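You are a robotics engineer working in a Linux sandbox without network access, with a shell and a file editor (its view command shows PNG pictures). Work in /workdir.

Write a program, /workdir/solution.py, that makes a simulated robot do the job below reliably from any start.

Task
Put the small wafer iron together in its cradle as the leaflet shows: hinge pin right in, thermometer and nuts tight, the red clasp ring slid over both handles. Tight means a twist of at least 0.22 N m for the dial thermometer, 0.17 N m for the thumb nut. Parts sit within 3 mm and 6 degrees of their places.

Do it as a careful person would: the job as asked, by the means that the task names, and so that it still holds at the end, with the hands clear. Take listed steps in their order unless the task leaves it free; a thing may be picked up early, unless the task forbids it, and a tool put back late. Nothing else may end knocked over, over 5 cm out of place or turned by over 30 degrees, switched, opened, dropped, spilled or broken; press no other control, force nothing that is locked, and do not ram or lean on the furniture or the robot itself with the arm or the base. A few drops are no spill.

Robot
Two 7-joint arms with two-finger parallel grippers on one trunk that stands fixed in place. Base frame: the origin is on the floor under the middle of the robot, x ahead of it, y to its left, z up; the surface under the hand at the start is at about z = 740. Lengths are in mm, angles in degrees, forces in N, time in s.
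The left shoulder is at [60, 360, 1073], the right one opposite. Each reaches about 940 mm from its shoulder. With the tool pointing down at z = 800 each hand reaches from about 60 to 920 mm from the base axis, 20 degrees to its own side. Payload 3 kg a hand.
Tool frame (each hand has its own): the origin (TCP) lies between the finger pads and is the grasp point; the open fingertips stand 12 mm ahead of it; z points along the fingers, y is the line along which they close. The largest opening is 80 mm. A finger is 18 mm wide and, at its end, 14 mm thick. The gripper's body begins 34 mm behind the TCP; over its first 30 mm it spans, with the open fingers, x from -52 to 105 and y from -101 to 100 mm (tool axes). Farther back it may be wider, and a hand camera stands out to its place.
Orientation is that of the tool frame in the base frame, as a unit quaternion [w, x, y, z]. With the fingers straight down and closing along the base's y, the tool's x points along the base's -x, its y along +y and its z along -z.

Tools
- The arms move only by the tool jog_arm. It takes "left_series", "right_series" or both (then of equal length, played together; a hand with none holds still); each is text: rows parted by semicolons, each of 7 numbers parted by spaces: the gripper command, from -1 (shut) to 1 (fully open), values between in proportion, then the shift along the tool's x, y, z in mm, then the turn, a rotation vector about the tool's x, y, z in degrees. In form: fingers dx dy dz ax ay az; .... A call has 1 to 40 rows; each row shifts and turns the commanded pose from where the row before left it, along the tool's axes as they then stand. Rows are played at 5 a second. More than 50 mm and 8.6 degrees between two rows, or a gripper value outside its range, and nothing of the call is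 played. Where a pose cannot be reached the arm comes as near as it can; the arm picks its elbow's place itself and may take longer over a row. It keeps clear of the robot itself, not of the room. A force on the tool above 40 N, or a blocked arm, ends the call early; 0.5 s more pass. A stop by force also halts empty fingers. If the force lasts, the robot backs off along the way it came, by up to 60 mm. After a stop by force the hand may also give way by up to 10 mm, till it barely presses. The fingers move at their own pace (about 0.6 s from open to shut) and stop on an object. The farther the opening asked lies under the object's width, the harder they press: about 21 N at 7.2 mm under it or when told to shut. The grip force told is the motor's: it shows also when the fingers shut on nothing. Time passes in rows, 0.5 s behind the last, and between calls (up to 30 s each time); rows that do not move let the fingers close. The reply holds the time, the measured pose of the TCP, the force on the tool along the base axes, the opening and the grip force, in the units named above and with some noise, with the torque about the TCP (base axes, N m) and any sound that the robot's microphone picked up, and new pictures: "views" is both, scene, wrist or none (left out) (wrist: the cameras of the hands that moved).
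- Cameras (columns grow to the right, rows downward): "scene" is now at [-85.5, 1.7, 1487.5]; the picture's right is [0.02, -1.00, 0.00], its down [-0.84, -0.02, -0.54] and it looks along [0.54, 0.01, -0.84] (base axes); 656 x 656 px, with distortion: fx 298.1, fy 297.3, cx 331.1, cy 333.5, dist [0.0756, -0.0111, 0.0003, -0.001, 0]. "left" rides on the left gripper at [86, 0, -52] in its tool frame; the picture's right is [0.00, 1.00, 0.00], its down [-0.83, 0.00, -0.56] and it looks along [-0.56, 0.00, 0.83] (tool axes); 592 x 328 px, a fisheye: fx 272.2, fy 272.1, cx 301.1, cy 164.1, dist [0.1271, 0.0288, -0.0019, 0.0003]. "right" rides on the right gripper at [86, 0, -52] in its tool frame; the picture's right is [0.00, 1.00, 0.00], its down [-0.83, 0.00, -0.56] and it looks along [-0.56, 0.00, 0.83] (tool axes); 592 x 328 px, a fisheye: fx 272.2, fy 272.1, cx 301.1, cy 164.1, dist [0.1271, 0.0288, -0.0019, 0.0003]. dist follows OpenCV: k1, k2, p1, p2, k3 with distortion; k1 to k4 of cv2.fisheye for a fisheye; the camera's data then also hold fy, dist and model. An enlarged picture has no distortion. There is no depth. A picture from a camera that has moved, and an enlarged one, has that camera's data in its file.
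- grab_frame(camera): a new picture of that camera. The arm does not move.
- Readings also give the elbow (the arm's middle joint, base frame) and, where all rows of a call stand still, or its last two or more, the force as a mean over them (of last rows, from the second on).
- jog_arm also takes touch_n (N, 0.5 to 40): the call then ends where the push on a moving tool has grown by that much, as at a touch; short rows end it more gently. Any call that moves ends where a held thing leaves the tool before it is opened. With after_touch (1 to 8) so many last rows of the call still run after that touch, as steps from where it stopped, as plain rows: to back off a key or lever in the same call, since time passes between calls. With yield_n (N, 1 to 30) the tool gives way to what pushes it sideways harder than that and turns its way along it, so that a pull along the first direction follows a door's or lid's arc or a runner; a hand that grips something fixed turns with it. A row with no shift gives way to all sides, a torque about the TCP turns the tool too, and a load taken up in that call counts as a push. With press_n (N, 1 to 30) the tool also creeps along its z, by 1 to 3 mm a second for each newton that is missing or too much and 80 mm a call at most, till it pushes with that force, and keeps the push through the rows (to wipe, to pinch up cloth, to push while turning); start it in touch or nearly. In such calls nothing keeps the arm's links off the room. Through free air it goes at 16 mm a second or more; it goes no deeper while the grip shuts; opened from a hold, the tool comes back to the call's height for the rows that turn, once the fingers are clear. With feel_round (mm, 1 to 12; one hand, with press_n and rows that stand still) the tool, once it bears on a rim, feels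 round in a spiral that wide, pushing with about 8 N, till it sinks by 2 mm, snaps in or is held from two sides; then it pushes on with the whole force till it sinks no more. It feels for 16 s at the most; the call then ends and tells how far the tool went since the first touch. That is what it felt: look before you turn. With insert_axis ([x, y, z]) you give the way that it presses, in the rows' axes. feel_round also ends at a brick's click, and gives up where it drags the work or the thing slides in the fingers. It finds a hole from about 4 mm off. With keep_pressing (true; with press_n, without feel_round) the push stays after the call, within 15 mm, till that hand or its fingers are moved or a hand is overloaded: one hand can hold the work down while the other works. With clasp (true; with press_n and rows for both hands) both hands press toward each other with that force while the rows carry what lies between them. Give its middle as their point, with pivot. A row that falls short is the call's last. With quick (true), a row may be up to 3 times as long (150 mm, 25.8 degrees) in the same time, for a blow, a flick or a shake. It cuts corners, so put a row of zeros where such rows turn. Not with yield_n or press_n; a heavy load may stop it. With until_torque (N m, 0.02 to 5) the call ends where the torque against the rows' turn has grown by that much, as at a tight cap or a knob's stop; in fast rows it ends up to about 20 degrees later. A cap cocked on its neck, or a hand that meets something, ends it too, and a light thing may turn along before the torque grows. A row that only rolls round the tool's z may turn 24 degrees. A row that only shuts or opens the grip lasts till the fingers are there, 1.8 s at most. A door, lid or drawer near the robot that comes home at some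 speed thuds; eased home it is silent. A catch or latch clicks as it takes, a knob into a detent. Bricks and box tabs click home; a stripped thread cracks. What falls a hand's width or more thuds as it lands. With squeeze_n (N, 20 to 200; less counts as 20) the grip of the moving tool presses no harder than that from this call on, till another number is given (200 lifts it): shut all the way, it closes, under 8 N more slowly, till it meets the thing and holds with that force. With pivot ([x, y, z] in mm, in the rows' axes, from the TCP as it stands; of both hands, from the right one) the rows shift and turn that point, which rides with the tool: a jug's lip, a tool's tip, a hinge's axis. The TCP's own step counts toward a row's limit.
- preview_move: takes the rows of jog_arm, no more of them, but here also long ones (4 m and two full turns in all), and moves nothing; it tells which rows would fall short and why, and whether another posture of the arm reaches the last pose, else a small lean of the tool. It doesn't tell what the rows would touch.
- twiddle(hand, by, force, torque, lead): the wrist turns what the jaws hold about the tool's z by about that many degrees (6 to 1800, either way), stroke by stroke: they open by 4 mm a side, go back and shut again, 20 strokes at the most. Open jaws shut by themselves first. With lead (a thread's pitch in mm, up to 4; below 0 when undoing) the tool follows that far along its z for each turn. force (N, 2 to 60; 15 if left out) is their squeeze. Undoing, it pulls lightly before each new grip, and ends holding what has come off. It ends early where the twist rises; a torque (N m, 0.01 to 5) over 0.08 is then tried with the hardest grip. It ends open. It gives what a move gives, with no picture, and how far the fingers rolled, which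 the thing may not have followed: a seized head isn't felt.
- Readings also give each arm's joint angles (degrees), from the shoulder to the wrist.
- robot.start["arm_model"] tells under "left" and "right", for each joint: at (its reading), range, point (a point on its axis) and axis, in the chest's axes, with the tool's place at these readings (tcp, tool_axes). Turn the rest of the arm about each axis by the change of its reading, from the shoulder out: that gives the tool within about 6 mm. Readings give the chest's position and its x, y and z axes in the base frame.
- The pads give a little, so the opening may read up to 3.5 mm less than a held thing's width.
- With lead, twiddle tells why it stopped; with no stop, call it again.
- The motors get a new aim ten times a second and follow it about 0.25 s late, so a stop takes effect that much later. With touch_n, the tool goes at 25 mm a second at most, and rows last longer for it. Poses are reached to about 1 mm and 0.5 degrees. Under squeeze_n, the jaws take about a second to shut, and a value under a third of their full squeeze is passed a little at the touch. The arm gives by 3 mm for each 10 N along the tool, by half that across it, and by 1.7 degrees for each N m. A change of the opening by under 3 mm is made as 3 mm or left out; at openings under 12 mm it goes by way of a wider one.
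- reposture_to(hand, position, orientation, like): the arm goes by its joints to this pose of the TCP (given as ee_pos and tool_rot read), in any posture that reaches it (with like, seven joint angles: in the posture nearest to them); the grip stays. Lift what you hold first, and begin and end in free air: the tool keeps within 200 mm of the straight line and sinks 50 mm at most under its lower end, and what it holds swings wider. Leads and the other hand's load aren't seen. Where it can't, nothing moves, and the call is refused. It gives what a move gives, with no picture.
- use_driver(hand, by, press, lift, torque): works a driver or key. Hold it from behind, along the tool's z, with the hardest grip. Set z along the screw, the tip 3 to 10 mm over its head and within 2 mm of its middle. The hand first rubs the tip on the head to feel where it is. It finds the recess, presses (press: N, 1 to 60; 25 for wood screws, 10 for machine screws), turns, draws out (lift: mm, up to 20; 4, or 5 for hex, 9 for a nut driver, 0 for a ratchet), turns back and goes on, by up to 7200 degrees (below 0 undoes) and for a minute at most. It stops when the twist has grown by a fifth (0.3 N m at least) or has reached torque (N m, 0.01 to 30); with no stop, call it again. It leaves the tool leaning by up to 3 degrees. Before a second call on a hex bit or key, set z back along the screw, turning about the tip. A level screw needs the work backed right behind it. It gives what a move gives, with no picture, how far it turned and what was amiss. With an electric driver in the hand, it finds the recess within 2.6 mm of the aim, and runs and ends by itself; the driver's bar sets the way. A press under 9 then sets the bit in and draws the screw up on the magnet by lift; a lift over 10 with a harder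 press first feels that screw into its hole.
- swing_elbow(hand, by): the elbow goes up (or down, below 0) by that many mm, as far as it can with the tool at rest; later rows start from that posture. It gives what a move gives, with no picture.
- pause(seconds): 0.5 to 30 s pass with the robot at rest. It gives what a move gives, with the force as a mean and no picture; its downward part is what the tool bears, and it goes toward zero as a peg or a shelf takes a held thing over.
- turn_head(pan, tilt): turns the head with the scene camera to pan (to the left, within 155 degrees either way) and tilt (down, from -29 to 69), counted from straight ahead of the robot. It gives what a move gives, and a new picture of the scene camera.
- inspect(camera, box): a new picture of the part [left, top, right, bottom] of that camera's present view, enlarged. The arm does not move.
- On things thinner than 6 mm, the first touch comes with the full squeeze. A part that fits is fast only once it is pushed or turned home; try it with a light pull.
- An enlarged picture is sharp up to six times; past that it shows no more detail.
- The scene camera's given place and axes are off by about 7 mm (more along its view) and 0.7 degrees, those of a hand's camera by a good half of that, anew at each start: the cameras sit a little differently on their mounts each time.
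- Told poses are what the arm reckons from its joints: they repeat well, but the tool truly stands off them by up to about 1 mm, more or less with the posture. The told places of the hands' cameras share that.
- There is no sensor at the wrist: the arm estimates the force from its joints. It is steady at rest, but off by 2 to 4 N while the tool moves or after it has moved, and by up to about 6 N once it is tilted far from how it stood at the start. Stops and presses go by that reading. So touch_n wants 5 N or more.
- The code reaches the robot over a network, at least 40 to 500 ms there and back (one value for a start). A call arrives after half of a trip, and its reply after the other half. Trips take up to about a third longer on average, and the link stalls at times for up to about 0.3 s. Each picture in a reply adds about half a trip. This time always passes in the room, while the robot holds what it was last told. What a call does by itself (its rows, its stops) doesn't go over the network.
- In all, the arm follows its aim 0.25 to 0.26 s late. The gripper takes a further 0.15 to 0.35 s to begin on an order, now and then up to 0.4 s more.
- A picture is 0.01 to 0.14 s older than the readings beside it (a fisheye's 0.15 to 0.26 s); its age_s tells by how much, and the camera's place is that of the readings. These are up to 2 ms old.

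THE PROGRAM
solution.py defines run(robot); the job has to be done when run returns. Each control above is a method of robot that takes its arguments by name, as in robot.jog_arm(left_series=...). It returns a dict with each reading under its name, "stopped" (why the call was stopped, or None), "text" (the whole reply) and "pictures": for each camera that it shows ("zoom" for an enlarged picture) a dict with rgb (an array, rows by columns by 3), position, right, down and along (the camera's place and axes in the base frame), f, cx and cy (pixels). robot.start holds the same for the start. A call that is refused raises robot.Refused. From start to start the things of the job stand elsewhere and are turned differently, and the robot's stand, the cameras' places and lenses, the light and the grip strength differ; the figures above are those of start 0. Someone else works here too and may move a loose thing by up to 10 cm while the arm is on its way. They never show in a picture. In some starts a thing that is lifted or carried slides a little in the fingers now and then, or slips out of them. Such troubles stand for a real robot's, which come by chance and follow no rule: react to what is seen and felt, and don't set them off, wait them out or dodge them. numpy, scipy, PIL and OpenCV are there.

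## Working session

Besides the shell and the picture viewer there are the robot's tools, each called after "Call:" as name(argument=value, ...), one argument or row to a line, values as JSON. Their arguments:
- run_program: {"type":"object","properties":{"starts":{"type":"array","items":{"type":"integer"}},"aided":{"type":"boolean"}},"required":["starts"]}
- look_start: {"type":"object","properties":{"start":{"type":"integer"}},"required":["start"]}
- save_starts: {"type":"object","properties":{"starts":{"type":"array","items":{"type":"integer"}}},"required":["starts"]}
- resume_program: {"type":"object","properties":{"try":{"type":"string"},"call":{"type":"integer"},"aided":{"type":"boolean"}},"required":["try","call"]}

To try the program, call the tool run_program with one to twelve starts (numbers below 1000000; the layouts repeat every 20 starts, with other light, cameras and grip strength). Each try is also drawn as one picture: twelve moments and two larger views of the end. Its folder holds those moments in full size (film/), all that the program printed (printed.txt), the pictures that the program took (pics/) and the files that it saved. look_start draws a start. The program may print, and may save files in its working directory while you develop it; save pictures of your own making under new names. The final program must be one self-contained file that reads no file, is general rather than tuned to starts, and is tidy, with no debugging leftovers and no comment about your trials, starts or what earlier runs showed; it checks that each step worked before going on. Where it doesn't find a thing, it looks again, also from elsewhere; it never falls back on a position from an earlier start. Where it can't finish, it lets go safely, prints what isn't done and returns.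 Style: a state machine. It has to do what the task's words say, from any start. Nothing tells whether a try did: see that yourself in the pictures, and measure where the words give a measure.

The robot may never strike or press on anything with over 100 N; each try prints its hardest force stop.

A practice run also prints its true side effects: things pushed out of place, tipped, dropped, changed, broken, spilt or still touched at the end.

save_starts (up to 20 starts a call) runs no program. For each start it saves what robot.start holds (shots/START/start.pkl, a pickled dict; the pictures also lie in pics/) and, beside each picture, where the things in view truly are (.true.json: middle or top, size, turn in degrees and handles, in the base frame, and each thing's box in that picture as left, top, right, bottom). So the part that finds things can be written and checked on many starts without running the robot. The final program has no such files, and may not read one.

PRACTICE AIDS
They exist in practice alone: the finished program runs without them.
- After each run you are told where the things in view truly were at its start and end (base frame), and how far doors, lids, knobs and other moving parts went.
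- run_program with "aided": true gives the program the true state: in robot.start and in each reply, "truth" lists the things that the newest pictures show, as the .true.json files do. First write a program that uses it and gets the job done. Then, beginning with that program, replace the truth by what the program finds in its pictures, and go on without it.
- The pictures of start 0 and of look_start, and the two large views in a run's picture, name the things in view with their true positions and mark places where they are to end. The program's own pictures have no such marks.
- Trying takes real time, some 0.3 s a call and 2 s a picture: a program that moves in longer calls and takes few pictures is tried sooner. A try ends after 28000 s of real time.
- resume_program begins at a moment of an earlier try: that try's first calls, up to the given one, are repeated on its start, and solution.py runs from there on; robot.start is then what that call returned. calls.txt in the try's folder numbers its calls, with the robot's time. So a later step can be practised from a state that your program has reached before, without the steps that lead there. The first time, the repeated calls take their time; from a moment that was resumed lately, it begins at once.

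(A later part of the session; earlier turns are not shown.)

```bash
cd /workdir; cat src/70_bench.py; sed -n 1,300p src/80_job.py
```

```text
# ---------------------------------------------------------------- what is known of the table

Thing = collections.namedtuple('Thing', 'part pose trust')
FLAT = [6, 6, 0, 0, 0, 10]
COLUMNS = np.concatenate([circle(95, z, 40) + (60, y, 0) for y in (-360, 360) for z in range(740, 1100, 15)])


class Bench:
    """Where the iron, the leaflet and the loose things are, and which steps are done."""

    def __init__(self, iron, leaflet):
        self.steps = leaflet_steps()
        self.centred = {LOWER: iron, PLATE: iron @ self.steps[0].seat}
        self.bases = dict(self.centred)     # the two halves, which move about within their play
        self.leaflet = leaflet
        self.things = []
        self.square = False     # the handles have been lined up, and not been shaken since

    def seat(self, step):
        return self.bases[step.base] @ step.seat

    def entry(self, step):
        return self.bases[step.base][:3, :3] @ step.entry

    def next_step(self):
        return next((step for step in self.steps if step.shaken or not step.done), None)

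    def assembled(self, before=None):
        """The parts of the iron with their poses: as it stands, or as it will before a step."""
        steps = self.steps[:self.steps.index(before)] if before else [step for step in self.steps if step.done]
        return [(LOWER, self.bases[LOWER])] + [(step.part, self.bases.get(step.part, self.seat(step)))
                                               for step in steps]

    def group(self, base):
        """The edges of a half of the iron and of what is fixed on it, in that half's frame."""
        return base.edges + sum((step.part.edges.at(step.seat) for step in self.steps
                                 if step.done and step.base is base is PLATE), base.solid)

    def solids(self, but=None):
        return sum(part.solid.at(T) for part, T in self.assembled() + [(LEAFLET, self.leaflet)] if part is not but)

    def wanted(self, part):
        return 1 if part is BOARD else sum(step.part is part and not step.done for step in self.steps)

    def loose(self, part):
        return [thing for thing in self.things if thing.part is part]

    def missing(self):
        return [step.part for step in self.steps if len(self.loose(step.part)) < self.wanted(step.part)]

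    def forget(self, thing):
        self.things = [other for other in self.things if other is not thing]

    def cloud(self, without=None, before=None):
        """Points on all that a hand has to keep clear of: now, or before a step."""
        gone = {step.part for step in self.steps[:self.steps.index(before)]} - {before.part} if before else ()
        others = [thing[:2] for thing in self.things if thing is not without and thing.part not in gone]
        return np.concatenate([COLUMNS] + [apply(T, part.cloud) for part, T in
                                           self.assembled(before) + [(LEAFLET, self.leaflet)] + others])

    def site(self, thing):
        return Site(thing.part, thing.pose, self.cloud(thing))

    def hemmed_in(self, arms):
        """The later steps, each with its part, whose part will be much harder to take when its turn comes."""
        for step in self.steps[self.steps.index(self.next_step()) + 1:]:
            grown = np.concatenate([apply(shifted(T, (margin, 0, 0)), part.cloud) for margin in (-10, 10)
                                    for part, T in self.assembled(step) + [(LEAFLET, self.leaflet)]])
            for thing in self.loose(step.part):
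                later = Site(thing.part, thing.pose, grown).price(arms)
                if later > 3 and later > self.site(thing).price(arms) + 2.5:
                    yield step, thing

    def level_at(self, point):
        on_board = any((abs(apply(inv(board.pose), point)[:2]) < BOARD.high[:2]).all() for board in self.loose(BOARD))
        return TABLE + BOARD_HEIGHT * on_board

    def free_spots(self, thing):
        """Places on the table in front of the iron with room for the thing, the nearest to it first."""
        tree = KDTree(self.cloud(without=thing)[:, :2])
        spots = [np.r_[self.bases[LOWER][:2, 3] + shift, TABLE]
                 for shift in itertools.product((-120, -160, -200), range(-500, 340, 30))]
        return sorted((spot for spot in spots if tree.query(spot[:2])[0] > thing.part.radius + 32),
                      key=lambda spot: abs(spot[1]) + norm(spot - thing.pose[:3, 3]) / 2)

    def take_stock(self, view, hand=()):
        """Notes the loose things that the view shows, large ones first. hand are hulls that block it."""
        margin = 2.5 * view.scale_at(view.on_level(view.centre, TABLE)) + 1
        standing = [hull for part, T in self.assembled() + [(LEAFLET, self.leaflet)] for hull in part.hulls(T)]
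        unknown = view.covered(standing + list(hand), margin)
        if hand:
            self.things = [thing._replace(trust=max(0.21, thing.trust * (1 - 0.7 * view.shows(*thing[:2], unknown))))
                           for thing in self.things]
        for part in (BOARD, PLATE, COVER, GRIP, PIN, DIAL, RING, NUT, SPACER):
            level_at = self.level_at if part is not BOARD else lambda _: TABLE
            for score, T in spot(part, view, unknown, level_at) if self.wanted(part) else ():
                if score > 0.4 and -720 < (T - self.bases[LOWER])[1, 3] < 480:
                    T, match = refine(part, [view], T, FLAT, 3 + part.radius / 15)
                    self.note(Thing(part, T, score * match * view.shows(part, T)))
            if part is not BOARD:
                unknown |= view.covered([hull for thing in self.loose(part) if thing.trust > 0.25
                                         for hull in part.hulls(thing.pose)], margin)

    def note(self, thing):
        """Keeps the most trusted sightings, as many of a kind as are still wanted."""
        part, kept = thing.part, []
        for other in sorted(self.loose(part) + [thing], key=lambda other: -other.trust):
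            if other.trust > 0.2 and all(norm(part.middle(other.pose) - part.middle(better.pose)) > 1.5 * part.radius
                                         for better in kept):
                kept.append(other)
        self.things = [other for other in self.things if other.part is not part] + kept[:self.wanted(part)]


# ---------------------------------------------------------------- the state machine

PATIENCE = 9    # setbacks in one step before the job is given up


def fingers(tool, width):
    """The two fingers as shapes."""
    return [box(-10, 10, y0, y1, -45, FINGERTIP + 0.5, 20).at(tool)
            for y0, y1 in ((width / 2 - 0.5, width / 2 + 22), (-width / 2 - 22, -width / 2 + 0.5))]


def block(part, T):
    """The box round a part."""
    return box(*np.column_stack([part.low, part.high]).ravel(), 50).at(T)


def steadied(part, T):
    """The same pose without the noise of a fit: a part that nearly rests flat does so exactly, and a
    round one has its x axis as high as it can be."""
    middle = part.middle(T)
    for rest in part.rests:
        down = min((twin[:3, :3] @ rest[2, :3] for twin in part.twins), key=lambda up: -up @ T[2, :3])
        if part is not PIN and angle_between(down, T[2, :3]) < 4:
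            T = pose(turn=np.degrees(np.cross(T[:3, :3] @ down, UP))) @ T
    if part.round:
        T = frame(T[:3, 3], UP if abs(T[2, 2]) < 0.999 else (1, 0, 0), T[:3, 2])
    return shifted(T, middle - part.middle(T))


class Job:
    """Each state is a method that does its share and gives the next state; None ends the job.
    A state that fails raises Trouble, which leads to the state recover."""

    def __init__(self, robot):
        self.robot = robot
        self.arms = [Arm(robot, 'left'), Arm(robot, 'right')]
        self.head = self.bench = None
        self.arm = None         # the arm that is out over the table
        self.step = None        # the step whose part is being handled
        self.thing = None       # that part as it lay
        self.spot = None        # where it is to be set down, if it cannot go straight to its seat
        self.plan = None
        self.held = None        # its pose in the tool's frame while it is in the hand
        self.failed = None      # the state that failed last
        self.setbacks = collections.Counter()

    # ------------------------------------------------------------ moving

    def boxes(self):
        """What the working hand fills, with its load."""
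        boxes = hand_boxes(self.arm.width, max(self.arm.width, self.arm.opening))
        if self.held is None:
            return boxes
        load = apply(self.held, self.step.part.cloud)
        return np.concatenate([boxes, [(load.min(0), load.max(0))]])

    def travel(self, goal):
        pace = dict(step=25, turn=6) if self.held is not None else {}
        self.arm.move(*find_route(self.arm, goal, self.boxes(), self.bench.cloud()), **pace)

    def use(self, arm):
        """Makes room for arm by sending the other one home."""
        if self.arm not in (arm, None):
            self.travel(self.arm.home)
        self.arm = arm

    def nearest_arm(self, point):
        return min(self.arms, key=lambda arm: norm(point - arm.shoulder))

    def short_of_seat(self, distance):
        """The tool pose with which the held part is that far from its seat."""
        return shifted(self.bench.seat(self.step) @ inv(self.held), -distance * self.bench.entry(self.step))

    def way_to_go(self, T):
        """How far the step's part at T is short of its seat, and how far off the line that leads there."""
        part, entry = self.step.part, self.bench.entry(self.step)
        miss = part.middle(self.bench.seat(self.step)) - part.middle(T)
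        return miss @ entry, norm(np.cross(miss, entry))

    def is_entering(self, T):
        """Tells whether the step's part at T is on its pin or in its hole, and so is to be pushed on."""
        short, aside = self.way_to_go(T)
        return short < self.step.run_up - 8 and aside < (6 if short < self.step.thread + 3 else 2)

    def is_home(self, T):
        step = self.step
        short, aside = self.way_to_go(T)
        allowed = 1.2 if step.shaken else 2.0 if step.slides else 2.8
        turned = norm(rotation_of(inv(self.bench.seat(step)) @ T))
        return step.tight and short < allowed and aside < 3.2 and turned < 5

    def release(self):
        self.arm.set_opening(max(self.arm.width, self.plan.hold.width + 6))
        self.held = None
        self.arm.move(self.arm.aim @ APPROACH, step=10)

    # ------------------------------------------------------------ planning

    def best_plan(self, arms, start, goal):
        plans = filter(None, (plan_move(arm, start, goal) for arm in arms))
        return min(plans, key=lambda plan: plan.price + 2 * (plan.arm is not self.arm), default=None)

    def plan_to_seat(self, T):
        """A plan for the part at T. One that is screwed on needs an arm that can stand right over its seat."""
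        bench, step = self.bench, self.step
        seat, cloud = bench.seat(step), bench.cloud(self.thing, before=step)
        arms = [arm for arm in self.arms if not step.torque or arm.stretch(seat @ HOLDS[step.part][0].tool) < 698]
        return self.best_plan(arms, Site(step.part, T, cloud),
                              Site(step.part, seat, cloud, -step.run_up * bench.entry(step)))

    def detours(self):
        """Ways to bring the thing to a free place on the table first, each with its price all the way to the seat,
        the pose there and the plan. A small part may be set down aslant, to drop flat."""
        part, start, cloud = self.step.part, self.bench.site(self.thing), self.bench.cloud(self.thing)
        places, options = self.bench.free_spots(self.thing)[:12:3], []
        for tried, (place, rest, yaw) in enumerate(itertools.product(places, part.rests, (0, 180, 90, -90))):
            turn, sides = pose(turn=(0, 0, yaw)), np.ptp(apply(rest, part.cloud), axis=0)
            safe = 0.42 * np.degrees(np.arctan2(sides, sides[2]))
            for slant in [(0, 0, 0), (0, safe[0], 0), (safe[1], 0, 0)][:3 if part.radius < 20 else 1]:
                spot = part.lying(turn @ pose(turn=slant) @ rest, place)
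                plan = self.best_plan(self.arms, start, Site(part, spot, cloud))
                if plan:
                    onward = self.plan_to_seat(part.lying(turn @ rest, place))
                    options.append((plan.price + norm(slant) / 12 + (onward.price if onward else 30), spot, plan))
                    break
            if any(price < 9 + tried / 2 for price, _, _ in options):
                break
        return options

    def plan_errand(self):
        """Decides how the thing is taken, and whether it goes straight to its seat."""
        direct = self.plan_to_seat(self.thing.pose) if self.step is self.bench.next_step() else None
        options = [(direct.price - 2, None, direct)] if direct else []
        if direct is None or direct.price > 7:
            options += self.detours()
        if not options:
            raise Trouble(f'no hand can take the {self.step.part.name}')
        _, self.spot, self.plan = min(options, key=lambda option: option[0])

    # ------------------------------------------------------------ looking

    def hand(self, tool=None):
        """The working hand's fingers and load, which hide what lies behind them."""
        tool = self.arm.tcp if tool is None else tool
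        load = [] if self.held is None else [block(self.step.part, tool @ self.held)]
        return sum(fingers(tool, self.arm.width) + load).unseen()

    def look_from(self, point, distance, turn, span, target=None, unlike=None):
        """A view of point from about that distance and that turn off the straight way, if there is room for
        one. It is to show the target points past the iron, and to differ from the view unlike."""
        arm, solids, options = self.arm, self.bench.solids(), []
        ahead = bearing(point - arm.shoulder) / 2
        postures = ((30, 0), (42, 0), (15, 0), (42, -15), (30, -15), (42, -30), (30, 20))
        for aside, farther, posture in itertools.product((0, -25, 25, -50, 50, -80, 80), (0, 50), postures):
            tool = viewpoint(point, distance + farther, ahead + turn + aside, *posture)
            eye = apply(tool, MOUNT[:3, 3])
            if arm.reaches(tool) and (unlike is None or angle_between(eye - point, unlike.eye - point) > 24):
                hidden = 0 if target is None else solids.hides(target, eye).mean()
                options.append((abs(aside) / 200 + farther / 1000 + postures.index(posture) / 200 + hidden, tool))
        cloud = near(self.bench.cloud(), point, 450)
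        for _, tool in sorted(options, key=lambda option: option[0]):
            if clearance(tool, hand_boxes(0, 80), cloud) > 20:
                self.travel(tool)
                return arm.look(point, span)
        return None

    def look_round(self, point, turn=0, target=None):
        """Takes stock of what lies round point."""
        view = self.look_from(point, 260, turn, 400, target)
        if view:
            self.bench.take_stock(view, [finger.points for finger in fingers(view.tool, self.arm.width)])

    def sight(self, base, view, point, screens):
        """Finds just where a half of the iron is near point: both have play. Tells whether it was found."""
        bench = self.bench
        group, screens = bench.group(base), screens + bench.solids(but=base)
        T, match = track(Part(base.name, [(group, 'black')]), view, bench.centred[base], bench.bases[base],
                         screens)
        if match > 0.4:
            mark = Part(base.name, [(group.around(apply(inv(T), point), self.step.part.radius + 32), 'black')])
            fine, fit = refine(mark, [view], T, [0.7, 0.7, 0.1, 0, 0, 0], 1.2, screens)
            bench.bases[base] = frame((fine if fit > 0.4 else T)[:3, 3], T[:3, 0], UP)
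        return match > 0.4

    def gauge(self):
        """Finds how the part sits in the fingers now."""
        arm, part = self.arm, self.step.part
        view = arm.look(part.middle(arm.tcp @ self.held), min(400, 40 + 2.4 * part.radius))
        fits = []
        for sag, tip, reach in itertools.product(range(-6, 13, 3), (0, -8, 8), (1.9, 4)):
            held = inv(arm.tcp) @ raised(arm.tcp @ pose(turn=(0, tip, 0)) @ self.held, -sag)
            twist, match = adjust(part, [view], lambda x, _: inv(arm.mount) @ nudged(held, x),
                                  [0.7, 0.5, 1.5, 0.5, 4, 1], reach, sum(fingers(inv(held), arm.width)).unseen())
            fits.append((match - 0.02 * np.hypot(sag / 3, tip / 8), nudged(held, twist)))
        match, held = max(fits, key=lambda fit: fit[0])
        if match < 0.35 or arm.width < self.plan.hold.width - 5:
            raise Trouble(f'the {part.name} has slipped in the fingers')
        self.held = held

    def lookout(self):
        """A pose before the seat from which the camera sees the most of it past the held part."""
        bench, step = self.bench, self.step
        hover, base = self.short_of_seat(step.run_up), bench.bases[step.base]
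        mark = bench.group(step.base).at(base).around(step.part.middle(bench.seat(step)), step.part.radius + 20)
        past = apply(self.held, step.part.cloud)[:, 0].max()
        cloud, solids, options = bench.cloud(), bench.solids(but=step.base), [(0, hover)]
        for rise, back in itertools.product((0, 12, 35), (0, 0.5 * past, past, past + 20)):
            tool = raised(hover, rise) @ pose((-back, 0, 0))
            if self.arm.reaches(tool) and clearance(tool, self.boxes(), cloud) > 5:
                shown = (mark + solids + self.hand(tool)).visible(apply(tool, MOUNT[:3, 3]))
                options.append((len(shown) * (1 - (rise + back) / 400), tool))
        return max(options, key=lambda option: option[0])[1]

    def views_of_seat(self):
        """Views of the step's seat: from where the hand is, if that is near, and then from other sides."""
        part, seat = self.step.part, self.bench.seat(self.step)
        point, span = part.middle(seat), min(400, 60 + 2.4 * part.radius)
        if norm(self.arm.tcp[:3, 3] - point) < 130:
            yield self.arm.look(point, span)
        yield from filter(None, (self.look_from(point, 150 + part.radius, turn, span, apply(seat, part.cloud[::12]))
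                                 for turn in (-60, 60, 0)))

    def locate(self, view):
        """The step's part on its way into the seat, and how well that fits the view."""
        bench, step = self.bench, self.step
        part, seat = step.part, bench.seat(step)
        if not self.sight(step.base, view, part.middle(seat), self.hand() + part.solid.at(seat)):
            return seat, 0.0
        seat, entry, screens = bench.seat(step), bench.entry(step), self.hand() + bench.solids(but=part)
        spread = [2, 2, 1.5, 1, 1, 1.5] if part is PLATE else np.r_[0.7 + 1.3 * abs(entry), 1.5, 1.5, 1.5]
        fits = [refine(part, [view], shifted(seat, -short * entry), spread, reach, screens)
                for short in np.arange(0, min(step.run_up - 8, 25), 3) for reach in (1.9, 3)]
        return max([(seat, 0.0)] + [fit for fit in fits if self.way_to_go(fit[0])[0] > -2.2],
                   key=lambda fit: fit[1] - 0.005 * self.way_to_go(fit[0])[0])

    # ------------------------------------------------------------ states: getting to know the table

    def find_iron(self):
        self.arm = None
        for arm in self.arms:
            arm.opening = 80.0
            arm.move(arm.home)
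        self.head = Head(self.robot)
        for aside in (0, 300, -300):
            view = self.head.look((620, aside, 780), 1300)
            nothing = view.covered([], 0)
            for score, guess in spot(LOWER, view, nothing, lambda _: TABLE + CRADLE_HEIGHT)[:3]:
                guess = placed(guess, (*guess[:2, 3], TABLE + CRADLE_HEIGHT))
                closer = self.head.look(LOWER.middle(guess), 560)
                iron, match = max((refine(LOWER, [closer], shifted(guess, (x, 0, 0)), [20, 20, 0, 0, 0, 10], 25)
                                   for x in (0, 30, -30)), key=lambda fit: fit[1])
                if score > 0.4 and match > 0.5:
                    behind = [pose((iron[0, 3] + 150, iron[1, 3] - 60, TABLE), (0, 0, a)) for a in range(-24, 25, 4)]
                    guess = likeness(LEAFLET, view, nothing, behind, 200)[1]
                    self.bench = Bench(iron, refine(LEAFLET, [view], guess, [30, 30, 0, 0, 0, 6], 25)[0])
                    return self.calibrate
        raise Trouble('the iron is not in sight')

    def calibrate(self):
        """Each hand views the lower half from several sides to learn how its camera sits; then the head does."""
        bench = self.bench
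        seen = iron = bench.bases[LOWER]
        for arm in self.arms:
            self.use(arm)
            end = -75 if arm.sign * seen[1, 0] < 0 else 235
            sights = [(70, 300, 0, 460), (0, 220, 65, 260), (0, 220, -65, 260), (end, 160, 40, 130),
                      (end, 160, -40, 130)]
            views = [self.look_from(apply(iron, (x, 0, 10)), *how) for x, *how in sights]
            arm.mount, arm.focus, iron, match = fit_camera([view for view in views if view], iron)
            if match < 0.55:
                raise Trouble(f'the {arm.side} camera does not agree with the iron')
        self.use(None)
        self.head.align(seen, iron)
        self.bench = Bench(frame(iron[:3, 3], iron[:3, 0], UP), shifted(bench.leaflet, (iron - seen)[:3, 3]))
        return self.survey

    def survey(self):
        """Finds the loose things anew: with the head, and with the hands where the head misses some."""
        bench = self.bench
        self.use(None)
        bench.things = []
        centre = bench.bases[LOWER][:3, 3]
        for aside in (-90, -420, 240):
            bench.take_stock(self.head.look(centre + (-70, aside, -20), 620))
        turn = (0, 60, -60)[self.setbacks[self.step] % 3]
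        for ahead, aside in [(70, -170), (70, 130), *itertools.product((-200, 0, 130), (-420, -200, 0, 220))]:
            if not bench.missing():
                break
            point = centre + (ahead, aside, -20)
            self.use(self.nearest_arm(point))
            self.look_round(point, turn, point[None])
        return self.choose

    # ------------------------------------------------------------ states: one part

    def choose(self):
        """Picks what to do next."""
        bench = self.bench
```

```bash
cd /workdir; sed -n 300,600p src/80_job.py
```

```text
        bench = self.bench
        self.step = bench.next_step()
        if self.step is None:
            return self.finish
        if self.step.shaken:
            return self.review
        if self.step.part is RING and not bench.square:
            return self.line_up
        if not bench.loose(self.step.part):
            raise Trouble(f'the {self.step.part.name} is not in sight')
        self.thing = max(bench.loose(self.step.part), key=lambda thing: thing.trust)
        self.step, self.thing = next((errand for errand in bench.hemmed_in(self.arms) if self.setbacks[errand[0]] < 3),
                                     (self.step, self.thing))
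        plan = self.plan_to_seat(self.thing.pose)
        self.use(plan.arm if plan else self.nearest_arm(self.thing.pose[:3, 3]))
        return self.measure

    def measure(self):
        """Finds the part among its neighbours, and then from two sides just how it lies."""
        part, bench = self.step.part, self.bench
        was = part.middle(self.thing.pose)
        self.look_round(was, 0, apply(self.thing.pose, part.cloud[::12]))
        self.thing = max(bench.loose(part), key=lambda thing: thing.trust - norm(part.middle(thing.pose) - was) / 400)
        point, target = part.middle(self.thing.pose), apply(self.thing.pose, part.cloud[::12])
        distance, span = 150 + part.radius, 50 + 2.4 * part.radius
        first = self.look_from(point, distance, -35, span, target)
        views = [view for view in (first, self.look_from(point, distance, 35, span, target, first)) if view]
        T, match = examine(part, views, self.thing.pose, bench.solids())
        bench.forget(self.thing)
        if match < 0.35:
            raise Trouble(f'the {part.name} is not where it was')
        T = steadied(part, T)
        level = min((TABLE, TABLE + BOARD_HEIGHT), key=lambda level: abs(level - part.foot(T)))
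        self.thing = Thing(part, raised(T, max(0, level - part.foot(T))), 1.0)
        bench.note(self.thing)
        self.plan_errand()
        if self.plan.arm is self.arm:
            return self.grasp
        self.use(self.plan.arm)
        return self.measure

    def grasp(self):
        """Takes a last look from close by, takes the part and lifts it clear."""
        arm, part, plan, bench, T = self.arm, self.step.part, self.plan, self.bench, self.thing.pose
        arm.opening = plan.opening
        self.travel(plan.take @ APPROACH)
        view, screens = arm.look(part.middle(T), 40 + 2.4 * part.radius), self.hand() + bench.solids()
        if len((screens + part.edges.at(T)).visible(view.eye)) > 0.3 * len(part.edges.at(T).visible(view.eye)):
            T, match = refine(part, [view], T, [2, 2, 0.2, 0, 0, 0 if part.round else 1], 4, screens)
            if match < 0.4:
                raise Trouble(f'the {part.name} has been moved')
        take = T @ inv(self.thing.pose) @ plan.take
        arm.move(take @ APPROACH, take @ pose((0, 0, -32)))
        if arm.feel(take, 8, 2.5) > 2:
            raise Trouble(f'something is in the way of the {part.name}')
        arm.set_opening(0)
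        if abs(arm.width - plan.hold.width + 0.5) > 3:
            raise Trouble(f'the fingers missed the {part.name}')
        bench.forget(self.thing)
        goal = bench.seat(self.step) if self.spot is None else self.spot
        centred = shifted(inv(take) @ T, apply(inv(arm.tcp), take[:3, 3]) * (1, 0, 1))
        self.held = min((centred @ twin for twin in part.twins),
                        key=lambda held: norm(rotation_of(inv(goal) @ plan.put @ held)))
        if self.is_entering(T):
            return self.push
        shift = way_out(apply(T, part.cloud), bench.cloud())
        self.plan = plan._replace(take=shifted(take, shift))
        arm.move(raised(take, 2), raised(self.plan.take, 2), raised(self.plan.take, 25), step=6)
        return self.carry if self.spot is None else self.set_down

    def set_down(self):
        """Lays the part on the table: at the spot chosen for it, or back where it came from."""
        arm, part = self.arm, self.step.part
        tool = self.plan.take if self.spot is None else self.spot @ inv(self.held)
        self.travel(raised(tool, 25))
        arm.feel(raised(tool, -3), 6)
        self.bench.note(Thing(part, arm.tcp @ self.held, 1.0))
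        self.release()
        self.setbacks[self.step] += 1
        return self.choose if self.setbacks[self.step] < PATIENCE else self.finish

    def carry(self):
        """Brings the part before its seat and looks just where both are."""
        arm, step, bench = self.arm, self.step, self.bench
        self.travel(self.lookout())
        self.gauge()
        point = step.part.middle(bench.seat(step))
        if not self.sight(step.base, arm.look(point, min(300, 90 + 2 * step.part.radius)), point, self.hand()):
            raise Trouble(f'the seat of the {step.part.name} is not in sight')
        hover = self.short_of_seat(step.run_up)
        arm.move(placed(hover, (*hover[:2, 3], max(hover[2, 3], arm.aim[2, 3]))), hover,
                 self.short_of_seat(step.run_up - 3), step=12)
        arm.settle(self.short_of_seat(step.run_up - 3), bench.entry(step))
        return self.push

    def push(self):
        """Feels the part home, or down to its thread. Where it catches on a rim, it is pushed more firmly, and
        then the hand feels round for the way in."""
        arm, step = self.arm, self.step
        entry = self.bench.entry(step)
        for force, spiral in ((step.push, 0), (20, 0), (step.push, 2.5))[:3 - (step.part is PIN)]:
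            if spiral:
                arm.play([arm.aim] * 5, press_n=12, feel_round=spiral, insert_axis=(entry @ arm.aim[:3, :3]).tolist())
            arm.feel(shifted(arm.aim, (self.way_to_go(arm.aim @ self.held)[0] + 10) * entry), force)
            short, aside = self.way_to_go(arm.tcp @ self.held)
            if short < step.thread + 3.5 and aside < 7:
                break
        else:
            raise Trouble(f'the {step.part.name} stuck {short:.0f} mm short')
        if step.torque or step.slides:
            for other in self.bench.steps:
                other.shaken = other.done and other.slides
        if step.torque:
            return self.tighten
        self.release()
        return self.check

    def tighten(self):
        """Screws the part down with the hand on its axis, until the wrist feels more than the twist asked for.
        Where the fingers slip before that, it is tried with less to spare."""
        arm, step, hold = self.arm, self.step, HOLDS[self.step.part][0]
        T = arm.tcp @ self.held
        short = self.way_to_go(T)[0]
        turns = max(short, step.thread - step.turns - 0.5, 0)
        height = turns - short + hold.tool[2, 3] - step.part.centre[2]
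        centred = hand_pose(step.part.middle(T) + height * UP, yaw_of(arm.aim))
        self.held, self.bench.square = None, False
        if norm((centred - arm.tcp)[:3, 3]) > 1.2 or angle_between(arm.tcp[:3, 2], -UP) > 1.5:
            arm.set_opening(hold.width + 8)
            arm.move(centred, step=4, turn=3)
        turns += 2
        for spare in (1.3, 1.15, 1.03):
            stopped = None
            while turns > 0.1 and not stopped:
                rolled, stopped = arm.screw(turns, spare * step.torque)
                turns -= max(rolled, 0.2)
                step.turns += rolled
            if stopped:
                step.tight = 'twist' in stopped
                break
            turns = 0.2
        self.release()
        return self.check

    def review(self):
        """Goes to look at a part that may have slid out of its seat."""
        self.use(self.nearest_arm(self.bench.seat(self.step)[:3, 3]))
        self.step.done = False
        return self.check

    def check(self):
        """Looks whether the part sits right. One that is on its way in, but not home, is taken again."""
        step, part, bench = self.step, self.step.part, self.bench
        fits = []
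        for view in self.views_of_seat():
            T, match = self.locate(view)
            fits += [T] * (match > 0.5)
            if match > 0.7 or len(fits) > 1 or match > 0.5 and self.is_home(T):
                break
        felt_home = step.torque and step.tight and step.turns > step.thread - 2
        step.done, step.shaken = self.is_home(fits[-1]) if fits else bool(felt_home), False
        if step.done:
            if part is PLATE:
                bench.bases[PLATE] = frame((*fits[-1][:2, 3], bench.seat(step)[2, 3]), fits[-1][:3, 0], UP)
            return self.choose
        if not fits:
            step.turns = 0.0
            raise Trouble(f'the {part.name} is not in its place')
        self.setbacks[step] += 0.5
        self.thing, self.spot, step.tight = Thing(part, steadied(part, fits[-1]), 1.0), None, not step.torque
        plan = self.plan_to_seat(self.thing.pose)
        if plan is None or self.setbacks[step] > PATIENCE:
            raise Trouble(f'the {part.name} does not go home')
        self.use(plan.arm)
        self.plan = plan._replace(put=plan.take)
        return self.grasp

    def line_up(self):
        """Pinches the ends of the handles, so that one lies over the other and the ring can pass."""
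        bench = self.bench
        cloud = bench.cloud()
        cloud = cloud[norm(cloud - apply(bench.bases[LOWER], (256, 0, 12)), axis=1) > 26]
        site = Site(LOWER, bench.bases[LOWER], cloud)
        options = [(site.stance(arm, hold, 30), arm, hold) for arm in self.arms for hold in HOLDS[LOWER]]
        options = [(found[0] + hold.price, arm, hold) for found, arm, hold in options if found]
        if not options:
            raise Trouble('no hand can reach the ends of the handles')
        price, arm, hold = min(options, key=lambda option: option[0])
        self.use(arm)
        self.plan, arm.opening = Plan(price, arm, hold, None, 46, None), 46
        self.travel(bench.bases[LOWER] @ hold.tool @ APPROACH)
        tips = self.sight_tips()
        pinch = bench.bases[LOWER] @ hold.tool
        arm.move(pinch @ APPROACH)
        if arm.feel(pinch, 8, 2.5) > 2:
            raise Trouble('something is in the way at the ends of the handles')
        arm.set_opening(0)
        lined_up = abs(arm.width - hold.width) < 2.5
        self.release()
        if not lined_up or self.sight_tips() > max(2.5, tips / 2):
            raise Trouble('the handles do not line up')
        bench.square = True
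        return self.choose

    def sight_tips(self):
        """How far the end of one handle is off to the side of the other."""
        bases = self.bench.bases
        point = apply(bases[LOWER], (245, 0, 12))
        view = self.arm.look(point, 120)
        for base in (PLATE, LOWER):
            self.sight(base, view, point, self.hand())
        return abs(apply(inv(bases[LOWER]) @ bases[PLATE], (250, 0, 0))[1])

    # ------------------------------------------------------------ states: setbacks and the end

    def after(self, state, trouble):
        """The state that follows one that failed."""
        print(f'{state.__name__}: {trouble}')
        self.failed = state
        self.setbacks[self.step] += 1
        if state in (self.grasp, self.push):
            self.arm.mishaps.append(self.plan.take if state == self.grasp else self.plan.put)
        if state == self.finish:
            return None
        return self.recover if self.setbacks[self.step] < PATIENCE else self.finish

    def recover(self):
        """Gets the hand clear. With the part still in it, it tries again; else it looks where the part is."""
        arm, step = self.arm, self.step
        for each in self.arms:
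            each.rest()
        if self.failed in (self.find_iron, self.calibrate):
            self.use(None)
            return self.find_iron
        if self.held is not None and arm.width > self.plan.hold.width - 5:
            short, aside = self.way_to_go(arm.tcp @ self.held)
            if short < step.run_up and aside < 12:
                arm.move(shifted(arm.aim, (short - step.run_up) * self.bench.entry(step)), step=4)
            return self.carry if self.spot is None and self.setbacks[step] % 3 < 2 else self.set_down
        if self.failed in (self.choose, self.survey, self.search) or arm is None:
            return self.survey
        if self.failed == self.line_up:
            self.release()
            return self.choose
        at_seat = self.failed in (self.push, self.tighten)
        if self.held is not None:
            self.thing = Thing(step.part, arm.tcp @ self.held, 0)
        if self.failed not in (self.measure, self.check):
            self.release()
        return self.check if at_seat else self.search

    def search(self):
        """Looks for the part round the place where it was last."""
        bench, part = self.bench, self.step.part
        last = bench.seat(self.step) if self.failed == self.check else self.thing.pose
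        point = np.r_[part.middle(last)[:2], TABLE]
        for turn in (0, 70, -70):
            self.look_round(point, turn)
            if part not in bench.missing():
                return self.choose
        raise Trouble(f'the {part.name} is lost')

    def finish(self):
        """Lays down what is still in the hand, takes the hands clear and tells what is not done."""
        if self.held is not None:
            with contextlib.suppress(Trouble, self.robot.Refused):
                self.spot = None
                self.set_down()
        steps = self.bench.steps if self.bench else leaflet_steps()
        undone = [step.part.name for step in steps if not step.done]
        print('Not done: ' + ', '.join(undone) if undone else 'The wafer iron is put together.')
        self.use(None)
        return None


def run(robot):
    job = Job(robot)
    state = job.find_iron
    while state:
        try:
            state = state()
        except (Trouble, robot.Refused) as trouble:
            state = job.after(state, trouble)
```

```bash
cd /workdir; cat src/20_shapes.py src/30_models.py; cat dev/ofl.py
```

```text
# ---------------------------------------------------------------- shapes

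class Shape:
    """Points along a thing's edges, each with its tangent and the normals of the two faces that
    meet there, and the convex solids (as half spaces) that the thing is made of."""

    def __init__(self, points, tangents, faces, creases, solids=()):
        self.points, self.tangents, self.faces, self.creases = points, tangents, faces, creases
        self.solids = list(solids)

    def __add__(self, other):
        return Shape(np.concatenate([self.points, other.points]),
                     np.concatenate([self.tangents, other.tangents]),
                     np.concatenate([self.faces, other.faces]),
                     np.concatenate([self.creases, other.creases]), self.solids + other.solids)

    def at(self, T):
        R, shift = T[:3, :3], T[:3, 3]
        return Shape(apply(T, self.points), self.tangents @ R.T, self.faces @ R.T, self.creases,
                     [(n @ R.T, d + n @ R.T @ shift) for n, d in self.solids])

    def __radd__(self, zero):
        return self

    def around(self, point, distance):
        """The same solids with only those edges that lie within distance of point."""
        kept = norm(self.points - point, axis=1) < distance
        return Shape(self.points[kept], self.tangents[kept], self.faces[kept], self.creases[kept], self.solids)

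    def unseen(self):
        """The same solids, which hide what is behind them, with no edges of their own."""
        return self.around(0, 0)

    def bare(self):
        """The same edges with no solids, so that those inside holes show."""
        return Shape(self.points, self.tangents, self.faces, self.creases)

    def hides(self, points, eye):
        hidden = np.zeros(len(points), bool)
        for normals, offsets in self.solids:
            outside = points @ normals.T - offsets + 0.15
            rate = (eye - points) @ normals.T
            crossing = -outside / np.where(abs(rate) < 1e-9, 1e-9, rate)
            hidden |= (np.where(rate <= -1e-9, crossing, 0).max(1, initial=0)
                       < np.where(rate > -1e-9, crossing, 1).min(1, initial=1))
        return hidden

    def visible(self, eye, creases=True):
        """Indices of the edge points that show from eye as an outline or, if asked for, a crease."""
        facing = np.einsum('nkj,nj->nk', self.faces, eye - self.points) > 0
        index = np.flatnonzero((facing[:, 0] != facing[:, 1]) | (facing.all(1) & self.creases & creases))
        return index[~self.hides(self.points[index], eye)]


def loft(rings, pitch, creases=()):
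    """A convex solid through level rings of corners, sampled about every pitch mm."""
    V = np.array(rings, float)
    W = np.roll(V, -1, 1)
    side = unit(np.cross(W[:-1] - V[:-1] + W[1:] - V[1:], V[1:] - V[:-1]))
    cap = np.broadcast_to(UP, V[:1].shape)
    layers = np.concatenate([-cap, side, cap])
    edges = []
    for k, i in np.ndindex(V.shape[:2]):
        edges.append((V[k, i], W[k, i], layers[k, i], layers[k + 1, i], k in creases))
        if k + 1 < len(V):
            edges.append((V[k, i], V[k + 1, i], side[k, i - 1], side[k, i], False))
    samples = []
    for a, b, first, second, crease in edges:
        count = max(1, round(norm(b - a) / pitch))
        samples += [(a + (b - a) * (j + 0.5) / count, unit(b - a), (first, second), crease)
                    for j in range(count)]
    normals = np.concatenate([side.reshape(-1, 3), [-UP, UP]])
    offsets = np.r_[(side * V[:-1]).sum(2).ravel(), -V[0, 0, 2], V[-1, 0, 2]]
    return Shape(*map(np.array, zip(*samples)), [(normals, offsets)])


def circle(radius, z, count):
    a = np.arange(count) * 2 * np.pi / count
    return np.column_stack([radius * np.cos(a), radius * np.sin(a), np.full(count, z)])


def lathe(profile, pitch, creases=()):
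    """A turned solid from (radius, z) pairs."""
    count = int(np.clip(2 * np.pi * max(r for r, _ in profile) / pitch, 16, 96))
    swell = 1 / np.cos(np.pi / count)
    return loft([circle(r * swell, z, count) for r, z in profile], pitch, creases)


def prism(outline, z0, z1, pitch, creases=()):
    return loft([[(x, y, z) for x, y in outline] for z in (z0, z1)], pitch, creases)


def box(x0, x1, y0, y1, z0, z1, pitch=3.0, creases=()):
    return prism([(x0, y0), (x1, y0), (x1, y1), (x0, y1)], z0, z1, pitch, creases)


def rounded(x0, x1, half, r):
    corners = [(x1 - r, r - half), (x1 - r, half - r), (x0 + r, half - r), (x0 + r, r - half)]
    return [corner + r * heading(90 * (k - 1) + a)[:2]
            for k, corner in enumerate(corners) for a in (0, 30, 60, 90)]


def marks(corners, pitch, facing=1):
    """A closed line that shows on a level face, such as the mouth of a hole."""
    corners = np.array(corners, float)
    samples = [(a + (b - a) * (j + 0.5) / count, unit(b - a))
               for a, b in zip(corners, np.roll(corners, -1, 0))
               for count in [round(norm(b - a) / pitch)] for j in range(count)]
    return Shape(*map(np.array, zip(*samples)), np.tile(facing * UP, (len(samples), 2, 1)),
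                 np.ones(len(samples), bool))


def rim(radius, z, facing=1, count=24):
    return marks(circle(radius / np.cos(np.pi / count), z, count), 2 * np.pi * radius / count, facing)


# ---------------------------------------------------------------- the things of the job

def spins(step):
    return [pose(turn=(0, 0, a)) for a in range(0, 360, step)]


def either_way_up(twins, height):
    return twins + [pose((0, 0, height), (180, 0, 0)) @ twin for twin in twins]


class Part:
    """A kind of thing: its convex pieces with their colours, the edges that show on it, the turns
    with which it can rest on a level top, and its twins, the poses that map it onto itself."""

    def __init__(self, name, pieces, edges=None, hull=(), rests=((0, 0, 0),), twins=(np.eye(4),)):
        self.name, self.pieces, self.twins = name, pieces, twins
        self.round = len(twins) > 4
        self.rests = [pose(turn=turn) for turn in rests]
        self.painted = sum(shape for shape, _ in pieces)
        self.edges = edges or self.painted
        self.solid = (self.painted + edges if edges else self.painted).unseen()
        self.colours = ' '.join(sorted({colour for _, colour in pieces}))
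        self.cloud = np.concatenate([self.edges.points, *hull])
        self.low, self.high = self.cloud.min(0), self.cloud.max(0)
        self.centre = (self.low + self.high) / 2
        self.radius = norm(self.cloud - self.centre, axis=1).max()

    def middle(self, T):
        return apply(T, self.centre)

    def foot(self, T):
        return apply(T, self.cloud)[:, 2].min()

    def lying(self, orientation, spot):
        """The pose with that orientation in which the part lies on spot."""
        T = shifted(orientation, spot - self.middle(orientation))
        return raised(T, spot[2] - self.foot(T))

    def hulls(self, T):
        return [apply(T, shape.points) for shape, _ in self.pieces]


# The iron's frame has its origin under the middle of the lower half, x along the handles, z up.
# The plate's frame lies the same way under the plate. All other parts have z along their hole or shaft.
CRADLE_HEIGHT = 24.7
BOARD_HEIGHT = 8.0
HINGE = np.array([-94.0, 0.0, 19.9])
STUDS = (145.0, 205.0)


def tongue(half, z0, z1):
    return prism([(234, -half), (259, -half), (265.6, -5.2), (265.6, 5.2), (259, half), (234, half)], z0, z1, 2.5)


def cradle():
    shape = box(-82, 80, -82, 82, -CRADLE_HEIGHT, 0) + box(80, 203, -29, 29, -CRADLE_HEIGHT, 0)
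    for a in (45, 135, 225, 315):
        shape += box(72, 83, -15, 15, 0, 9).at(pose(turn=(0, 0, a)))
    return shape + box(163, 193, 14.5, 26, 0, 8) + box(163, 193, -26, -14.5, 0, 8)


def lower_half():
    lug = lathe([(7.9, 14), (8.9, 15), (8.9, 21.1), (7.9, 22.1)], 2)
    sleeve = loft([[(x, y, z) for x, y in rounded(119.5 + i, 234.5 - i, 14 - i, 3.2 - i)]
                   for i, z in [(2.5, 0), (0.7, 0.7), (0, 2.5), (0, 10.2), (0.7, 12), (2.5, 12.7)]], 4)
    black = [lathe([(71.6, 2.5), (71.6, 12.6)], 4.5, creases=[1]), box(-104.3, -66, -22, 22, 0, 7, 2.5),
             lug.at(pose(HINGE, (90, 0, 0))), lug.at(pose(HINGE, (-90, 0, 0))), tongue(7.4, 3.1, 11.2), sleeve]
    bar = box(66, 120, -11, 11, 6, 9.5)
    return Part('lower half', [(bar, 'pale')] + [(shape, 'black') for shape in black],
                sum(black) + bar + rim(66.8, 12.6, count=48) + cradle().unseen(), hull=[cradle().points])


def upper_plate():
    knuckle = lathe([(7, -13), (8, -12), (8, 12), (7, 13)], 2).at(pose((-94, 0, 8.5), (90, 0, 0)))
    black = [lathe([(71.2, 1), (71.2, 11), (69.7, 12.5)], 4.5), box(-87, -66, -12.2, 12.2, 5.5, 12.4, 2.5), knuckle]
    stud = lathe([(2.9, 12.3), (2.9, 49.5), (1.8, 51)], 2)
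    pale = [box(70, 234.4, -11, 11, 11.8, 12.3), tongue(7.9, 11.8, 12.3),
            lathe([(11.1, 12.5), (11.1, 31.6), (9.1, 33.7)], 2, creases=[0, 1]),
            lathe([(2.9, 33.7), (2.9, 44), (1.8, 45.5)], 2)] + [stud.at(pose((x, 0, 0))) for x in STUDS]
    return Part('upper plate', [(shape, 'black') for shape in black] + [(shape, 'pale') for shape in pale],
                hull=[circle(66, 0, 48)])


def hinge_pin():
    shaft, point = lathe([(2.45, 17.9), (2.45, 65.8)], 4), lathe([(2.45, 65.8), (1, 69.9)], 0.4)
    head = lathe([(6.9, 0), (7.85, 1), (7.85, 16.9), (6.9, 17.9)], 2, creases=[0])
    return Part('hinge pin', [(shaft + point, 'pale'), (head, 'brass')], rests=[(0, 90, 0), (0, 96, 0)],
                twins=spins(15))


def heat_cover():
    sheet, hub = lathe([(68.2, 2.5), (68.2, 4)], 5), lathe([(16.2, 8.4), (16.2, 20.8)], 2.5)
    mouth = lathe([(16.2, 8.4), (16.2, 22.4)], 2.5, creases=[1]).bare() + rim(11.45, 22.4, count=32)
    return Part('heat cover', [(sheet, 'pale'), (hub, 'pale')], sheet + hub.unseen() + mouth,
                hull=[circle(16, 0, 24)], twins=spins(15))


def thermometer():
    face = lathe([(21, 21.3), (20.3, 24)], 2.5, creases=[1])
    return Part('thermometer', [(face, 'pale')], face + rim(18.35, 24, count=40),
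                hull=[circle(15, 0, 32), circle(21.5, 11, 48)], twins=spins(15))


def spacer():
    body = lathe([(7.8, 0), (8.4, 0.6), (8.4, 9.4), (7.8, 10)], 1.5, creases=[0, 3])
    return Part('spacer', [(body, 'pale')], body.bare() + rim(3.55, 9) + rim(3.55, 1, -1),
                rests=[(0, 0, 0), (0, 90, 0)], twins=either_way_up(spins(15), 10))


def handle_grip():
    outline = rounded(-53.5, 53.5, 14.8, 8.2)
    holes = sum(rim(3.6, 12.5).at(pose((x, 0, 0))) for x in (-30, 30))
    edges = prism(outline, 0.6, 13.4, 3, creases=[1]).bare() + holes + prism(outline, 0.6, 9, 50).unseen()
    return Part('handle grip', [(prism(outline, 9, 13.4, 3), 'black')], edges, hull=[circle(14, 0, 8)],
                twins=spins(180))


def thumb_nut():
    body = lathe([(10.4, 0), (11.3, 1.4), (11.3, 10.6), (10.4, 12)], 1.8, creases=[0, 3])
    return Part('thumb nut', [(body, 'brass')], body + rim(3.2, 12) + rim(3.2, 0, -1),
                rests=[(0, 0, 0), (0, 90, 0)], twins=either_way_up(spins(15), 12))


def clasp_ring():
    walls = [box(-13.3, 13.3, -11.7, -8.9, -6.65, 6.65), box(-13.3, -10.85, -8.9, 8.9, -6.65, 6.65)]
    mouth = marks([(x, y, 6.65) for x, y in rounded(-10.85, 10.85, 8.9, 0.1)], 1.5)
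    outside = box(-13.3, 13.3, -11.7, 11.7, -6.65, 6.65, 1.5, creases=[0, 1]).bare()
    return Part('clasp ring', [(wall.at(T), 'red') for wall in walls for T in spins(180)],
                outside + mouth + mouth.at(pose(turn=(180, 0, 0))),
                rests=[(0, 0, 0), (0, 90, 0), (90, 0, 0)], twins=either_way_up(spins(180), 0))


def parts_board():
    top = [(x, y, BOARD_HEIGHT) for x in range(-102, 105, 6) for y in range(-72, 75, 6)]
    return Part('parts board', [(box(-105, 105, -75, 75, 0, BOARD_HEIGHT, 4), 'brown')], hull=[top],
                twins=spins(180))


def leaflet():
    """Its frame lies under the middle of the lower edge, with x to the back."""
    slope = pose(turn=(0, 27, 0))
    face = apply(slope, [(0, y, z) for y in range(-210, 211, 12) for z in range(0, 297, 12)])
    stand = [(x, y, z) for x in range(0, 200, 12) for y in (-210, 210) for z in range(0, min(2 * x, 265) + 1, 12)]
    return Part('leaflet', [(box(0, 2, -210, 210, 0, 297, 8).at(slope), 'pale')], hull=[face, stand])


LOWER, PLATE, PIN, COVER, DIAL = lower_half(), upper_plate(), hinge_pin(), heat_cover(), thermometer()
SPACER, GRIP, NUT, RING = spacer(), handle_grip(), thumb_nut(), clasp_ring()
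BOARD, LEAFLET = parts_board(), leaflet()
# offline helpers on logged runs
import sys,pickle,cv2,numpy as np,time
sys.path.insert(0,'/workdir/dev')
from sol import *
import vw
np.set_printoptions(precision=2,suppress=True,linewidth=200)
PARTS={p.name:p for p in (LOWER,PLATE,PIN,COVER,DIAL,SPACER,GRIP,NUT,RING,BOARD,LEAFLET)}
def pp(T): return f'{T[:3,3].round(1)} r{rotation_of(T).round(1)}'
_c={}
def view(t,n):
    if t not in _c: _c[t]=vw.load(t)
    v=_c[t][0][n]
    w=View(dict(rgb=cv2.imdecode(v['png'],1)[...,::-1].copy(),f=v['f'],cx=v['cx'],cy=v['cy']),v['camera'],v['wood'],v['tool'],v['focus']); w.n=n; w.raw=v
    return w
def fitpose(t,n,name):
    view(t,n); return [f[4] for f in _c[t][1] if f[0]==n and f[1]==name][-1]
class Dummy: n=0
def job_at(t,call):
    import sol
    class U(pickle.Unpickler):
        def persistent_load(s,k):
            return PARTS[k[1]] if k[0]=='part' else k[1] if k[0]=='state' else Dummy() if k[0]=='robot' else np.zeros(k[1],np.uint8) if k[0]=='img' else getattr(sol,k[1])
    d,name,_,_=U(open(f'/workdir/runs/{t}/snap/{call}.pkl','rb')).load()
    job=Job.__new__(Job); job.__dict__.update(d); return job
def show(v,items,size=520,crop=1.0,raw=False):
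    fits=[(v.n,f'{part.name}{i}',m,v.outline((scr.unseen() if scr else 0)+part.edges.at(T),inv(v.camera))[1],None) for i,(part,T,m,scr) in enumerate(items)]
    return vw.tile(v.raw,fits,size,raw,crop)
```

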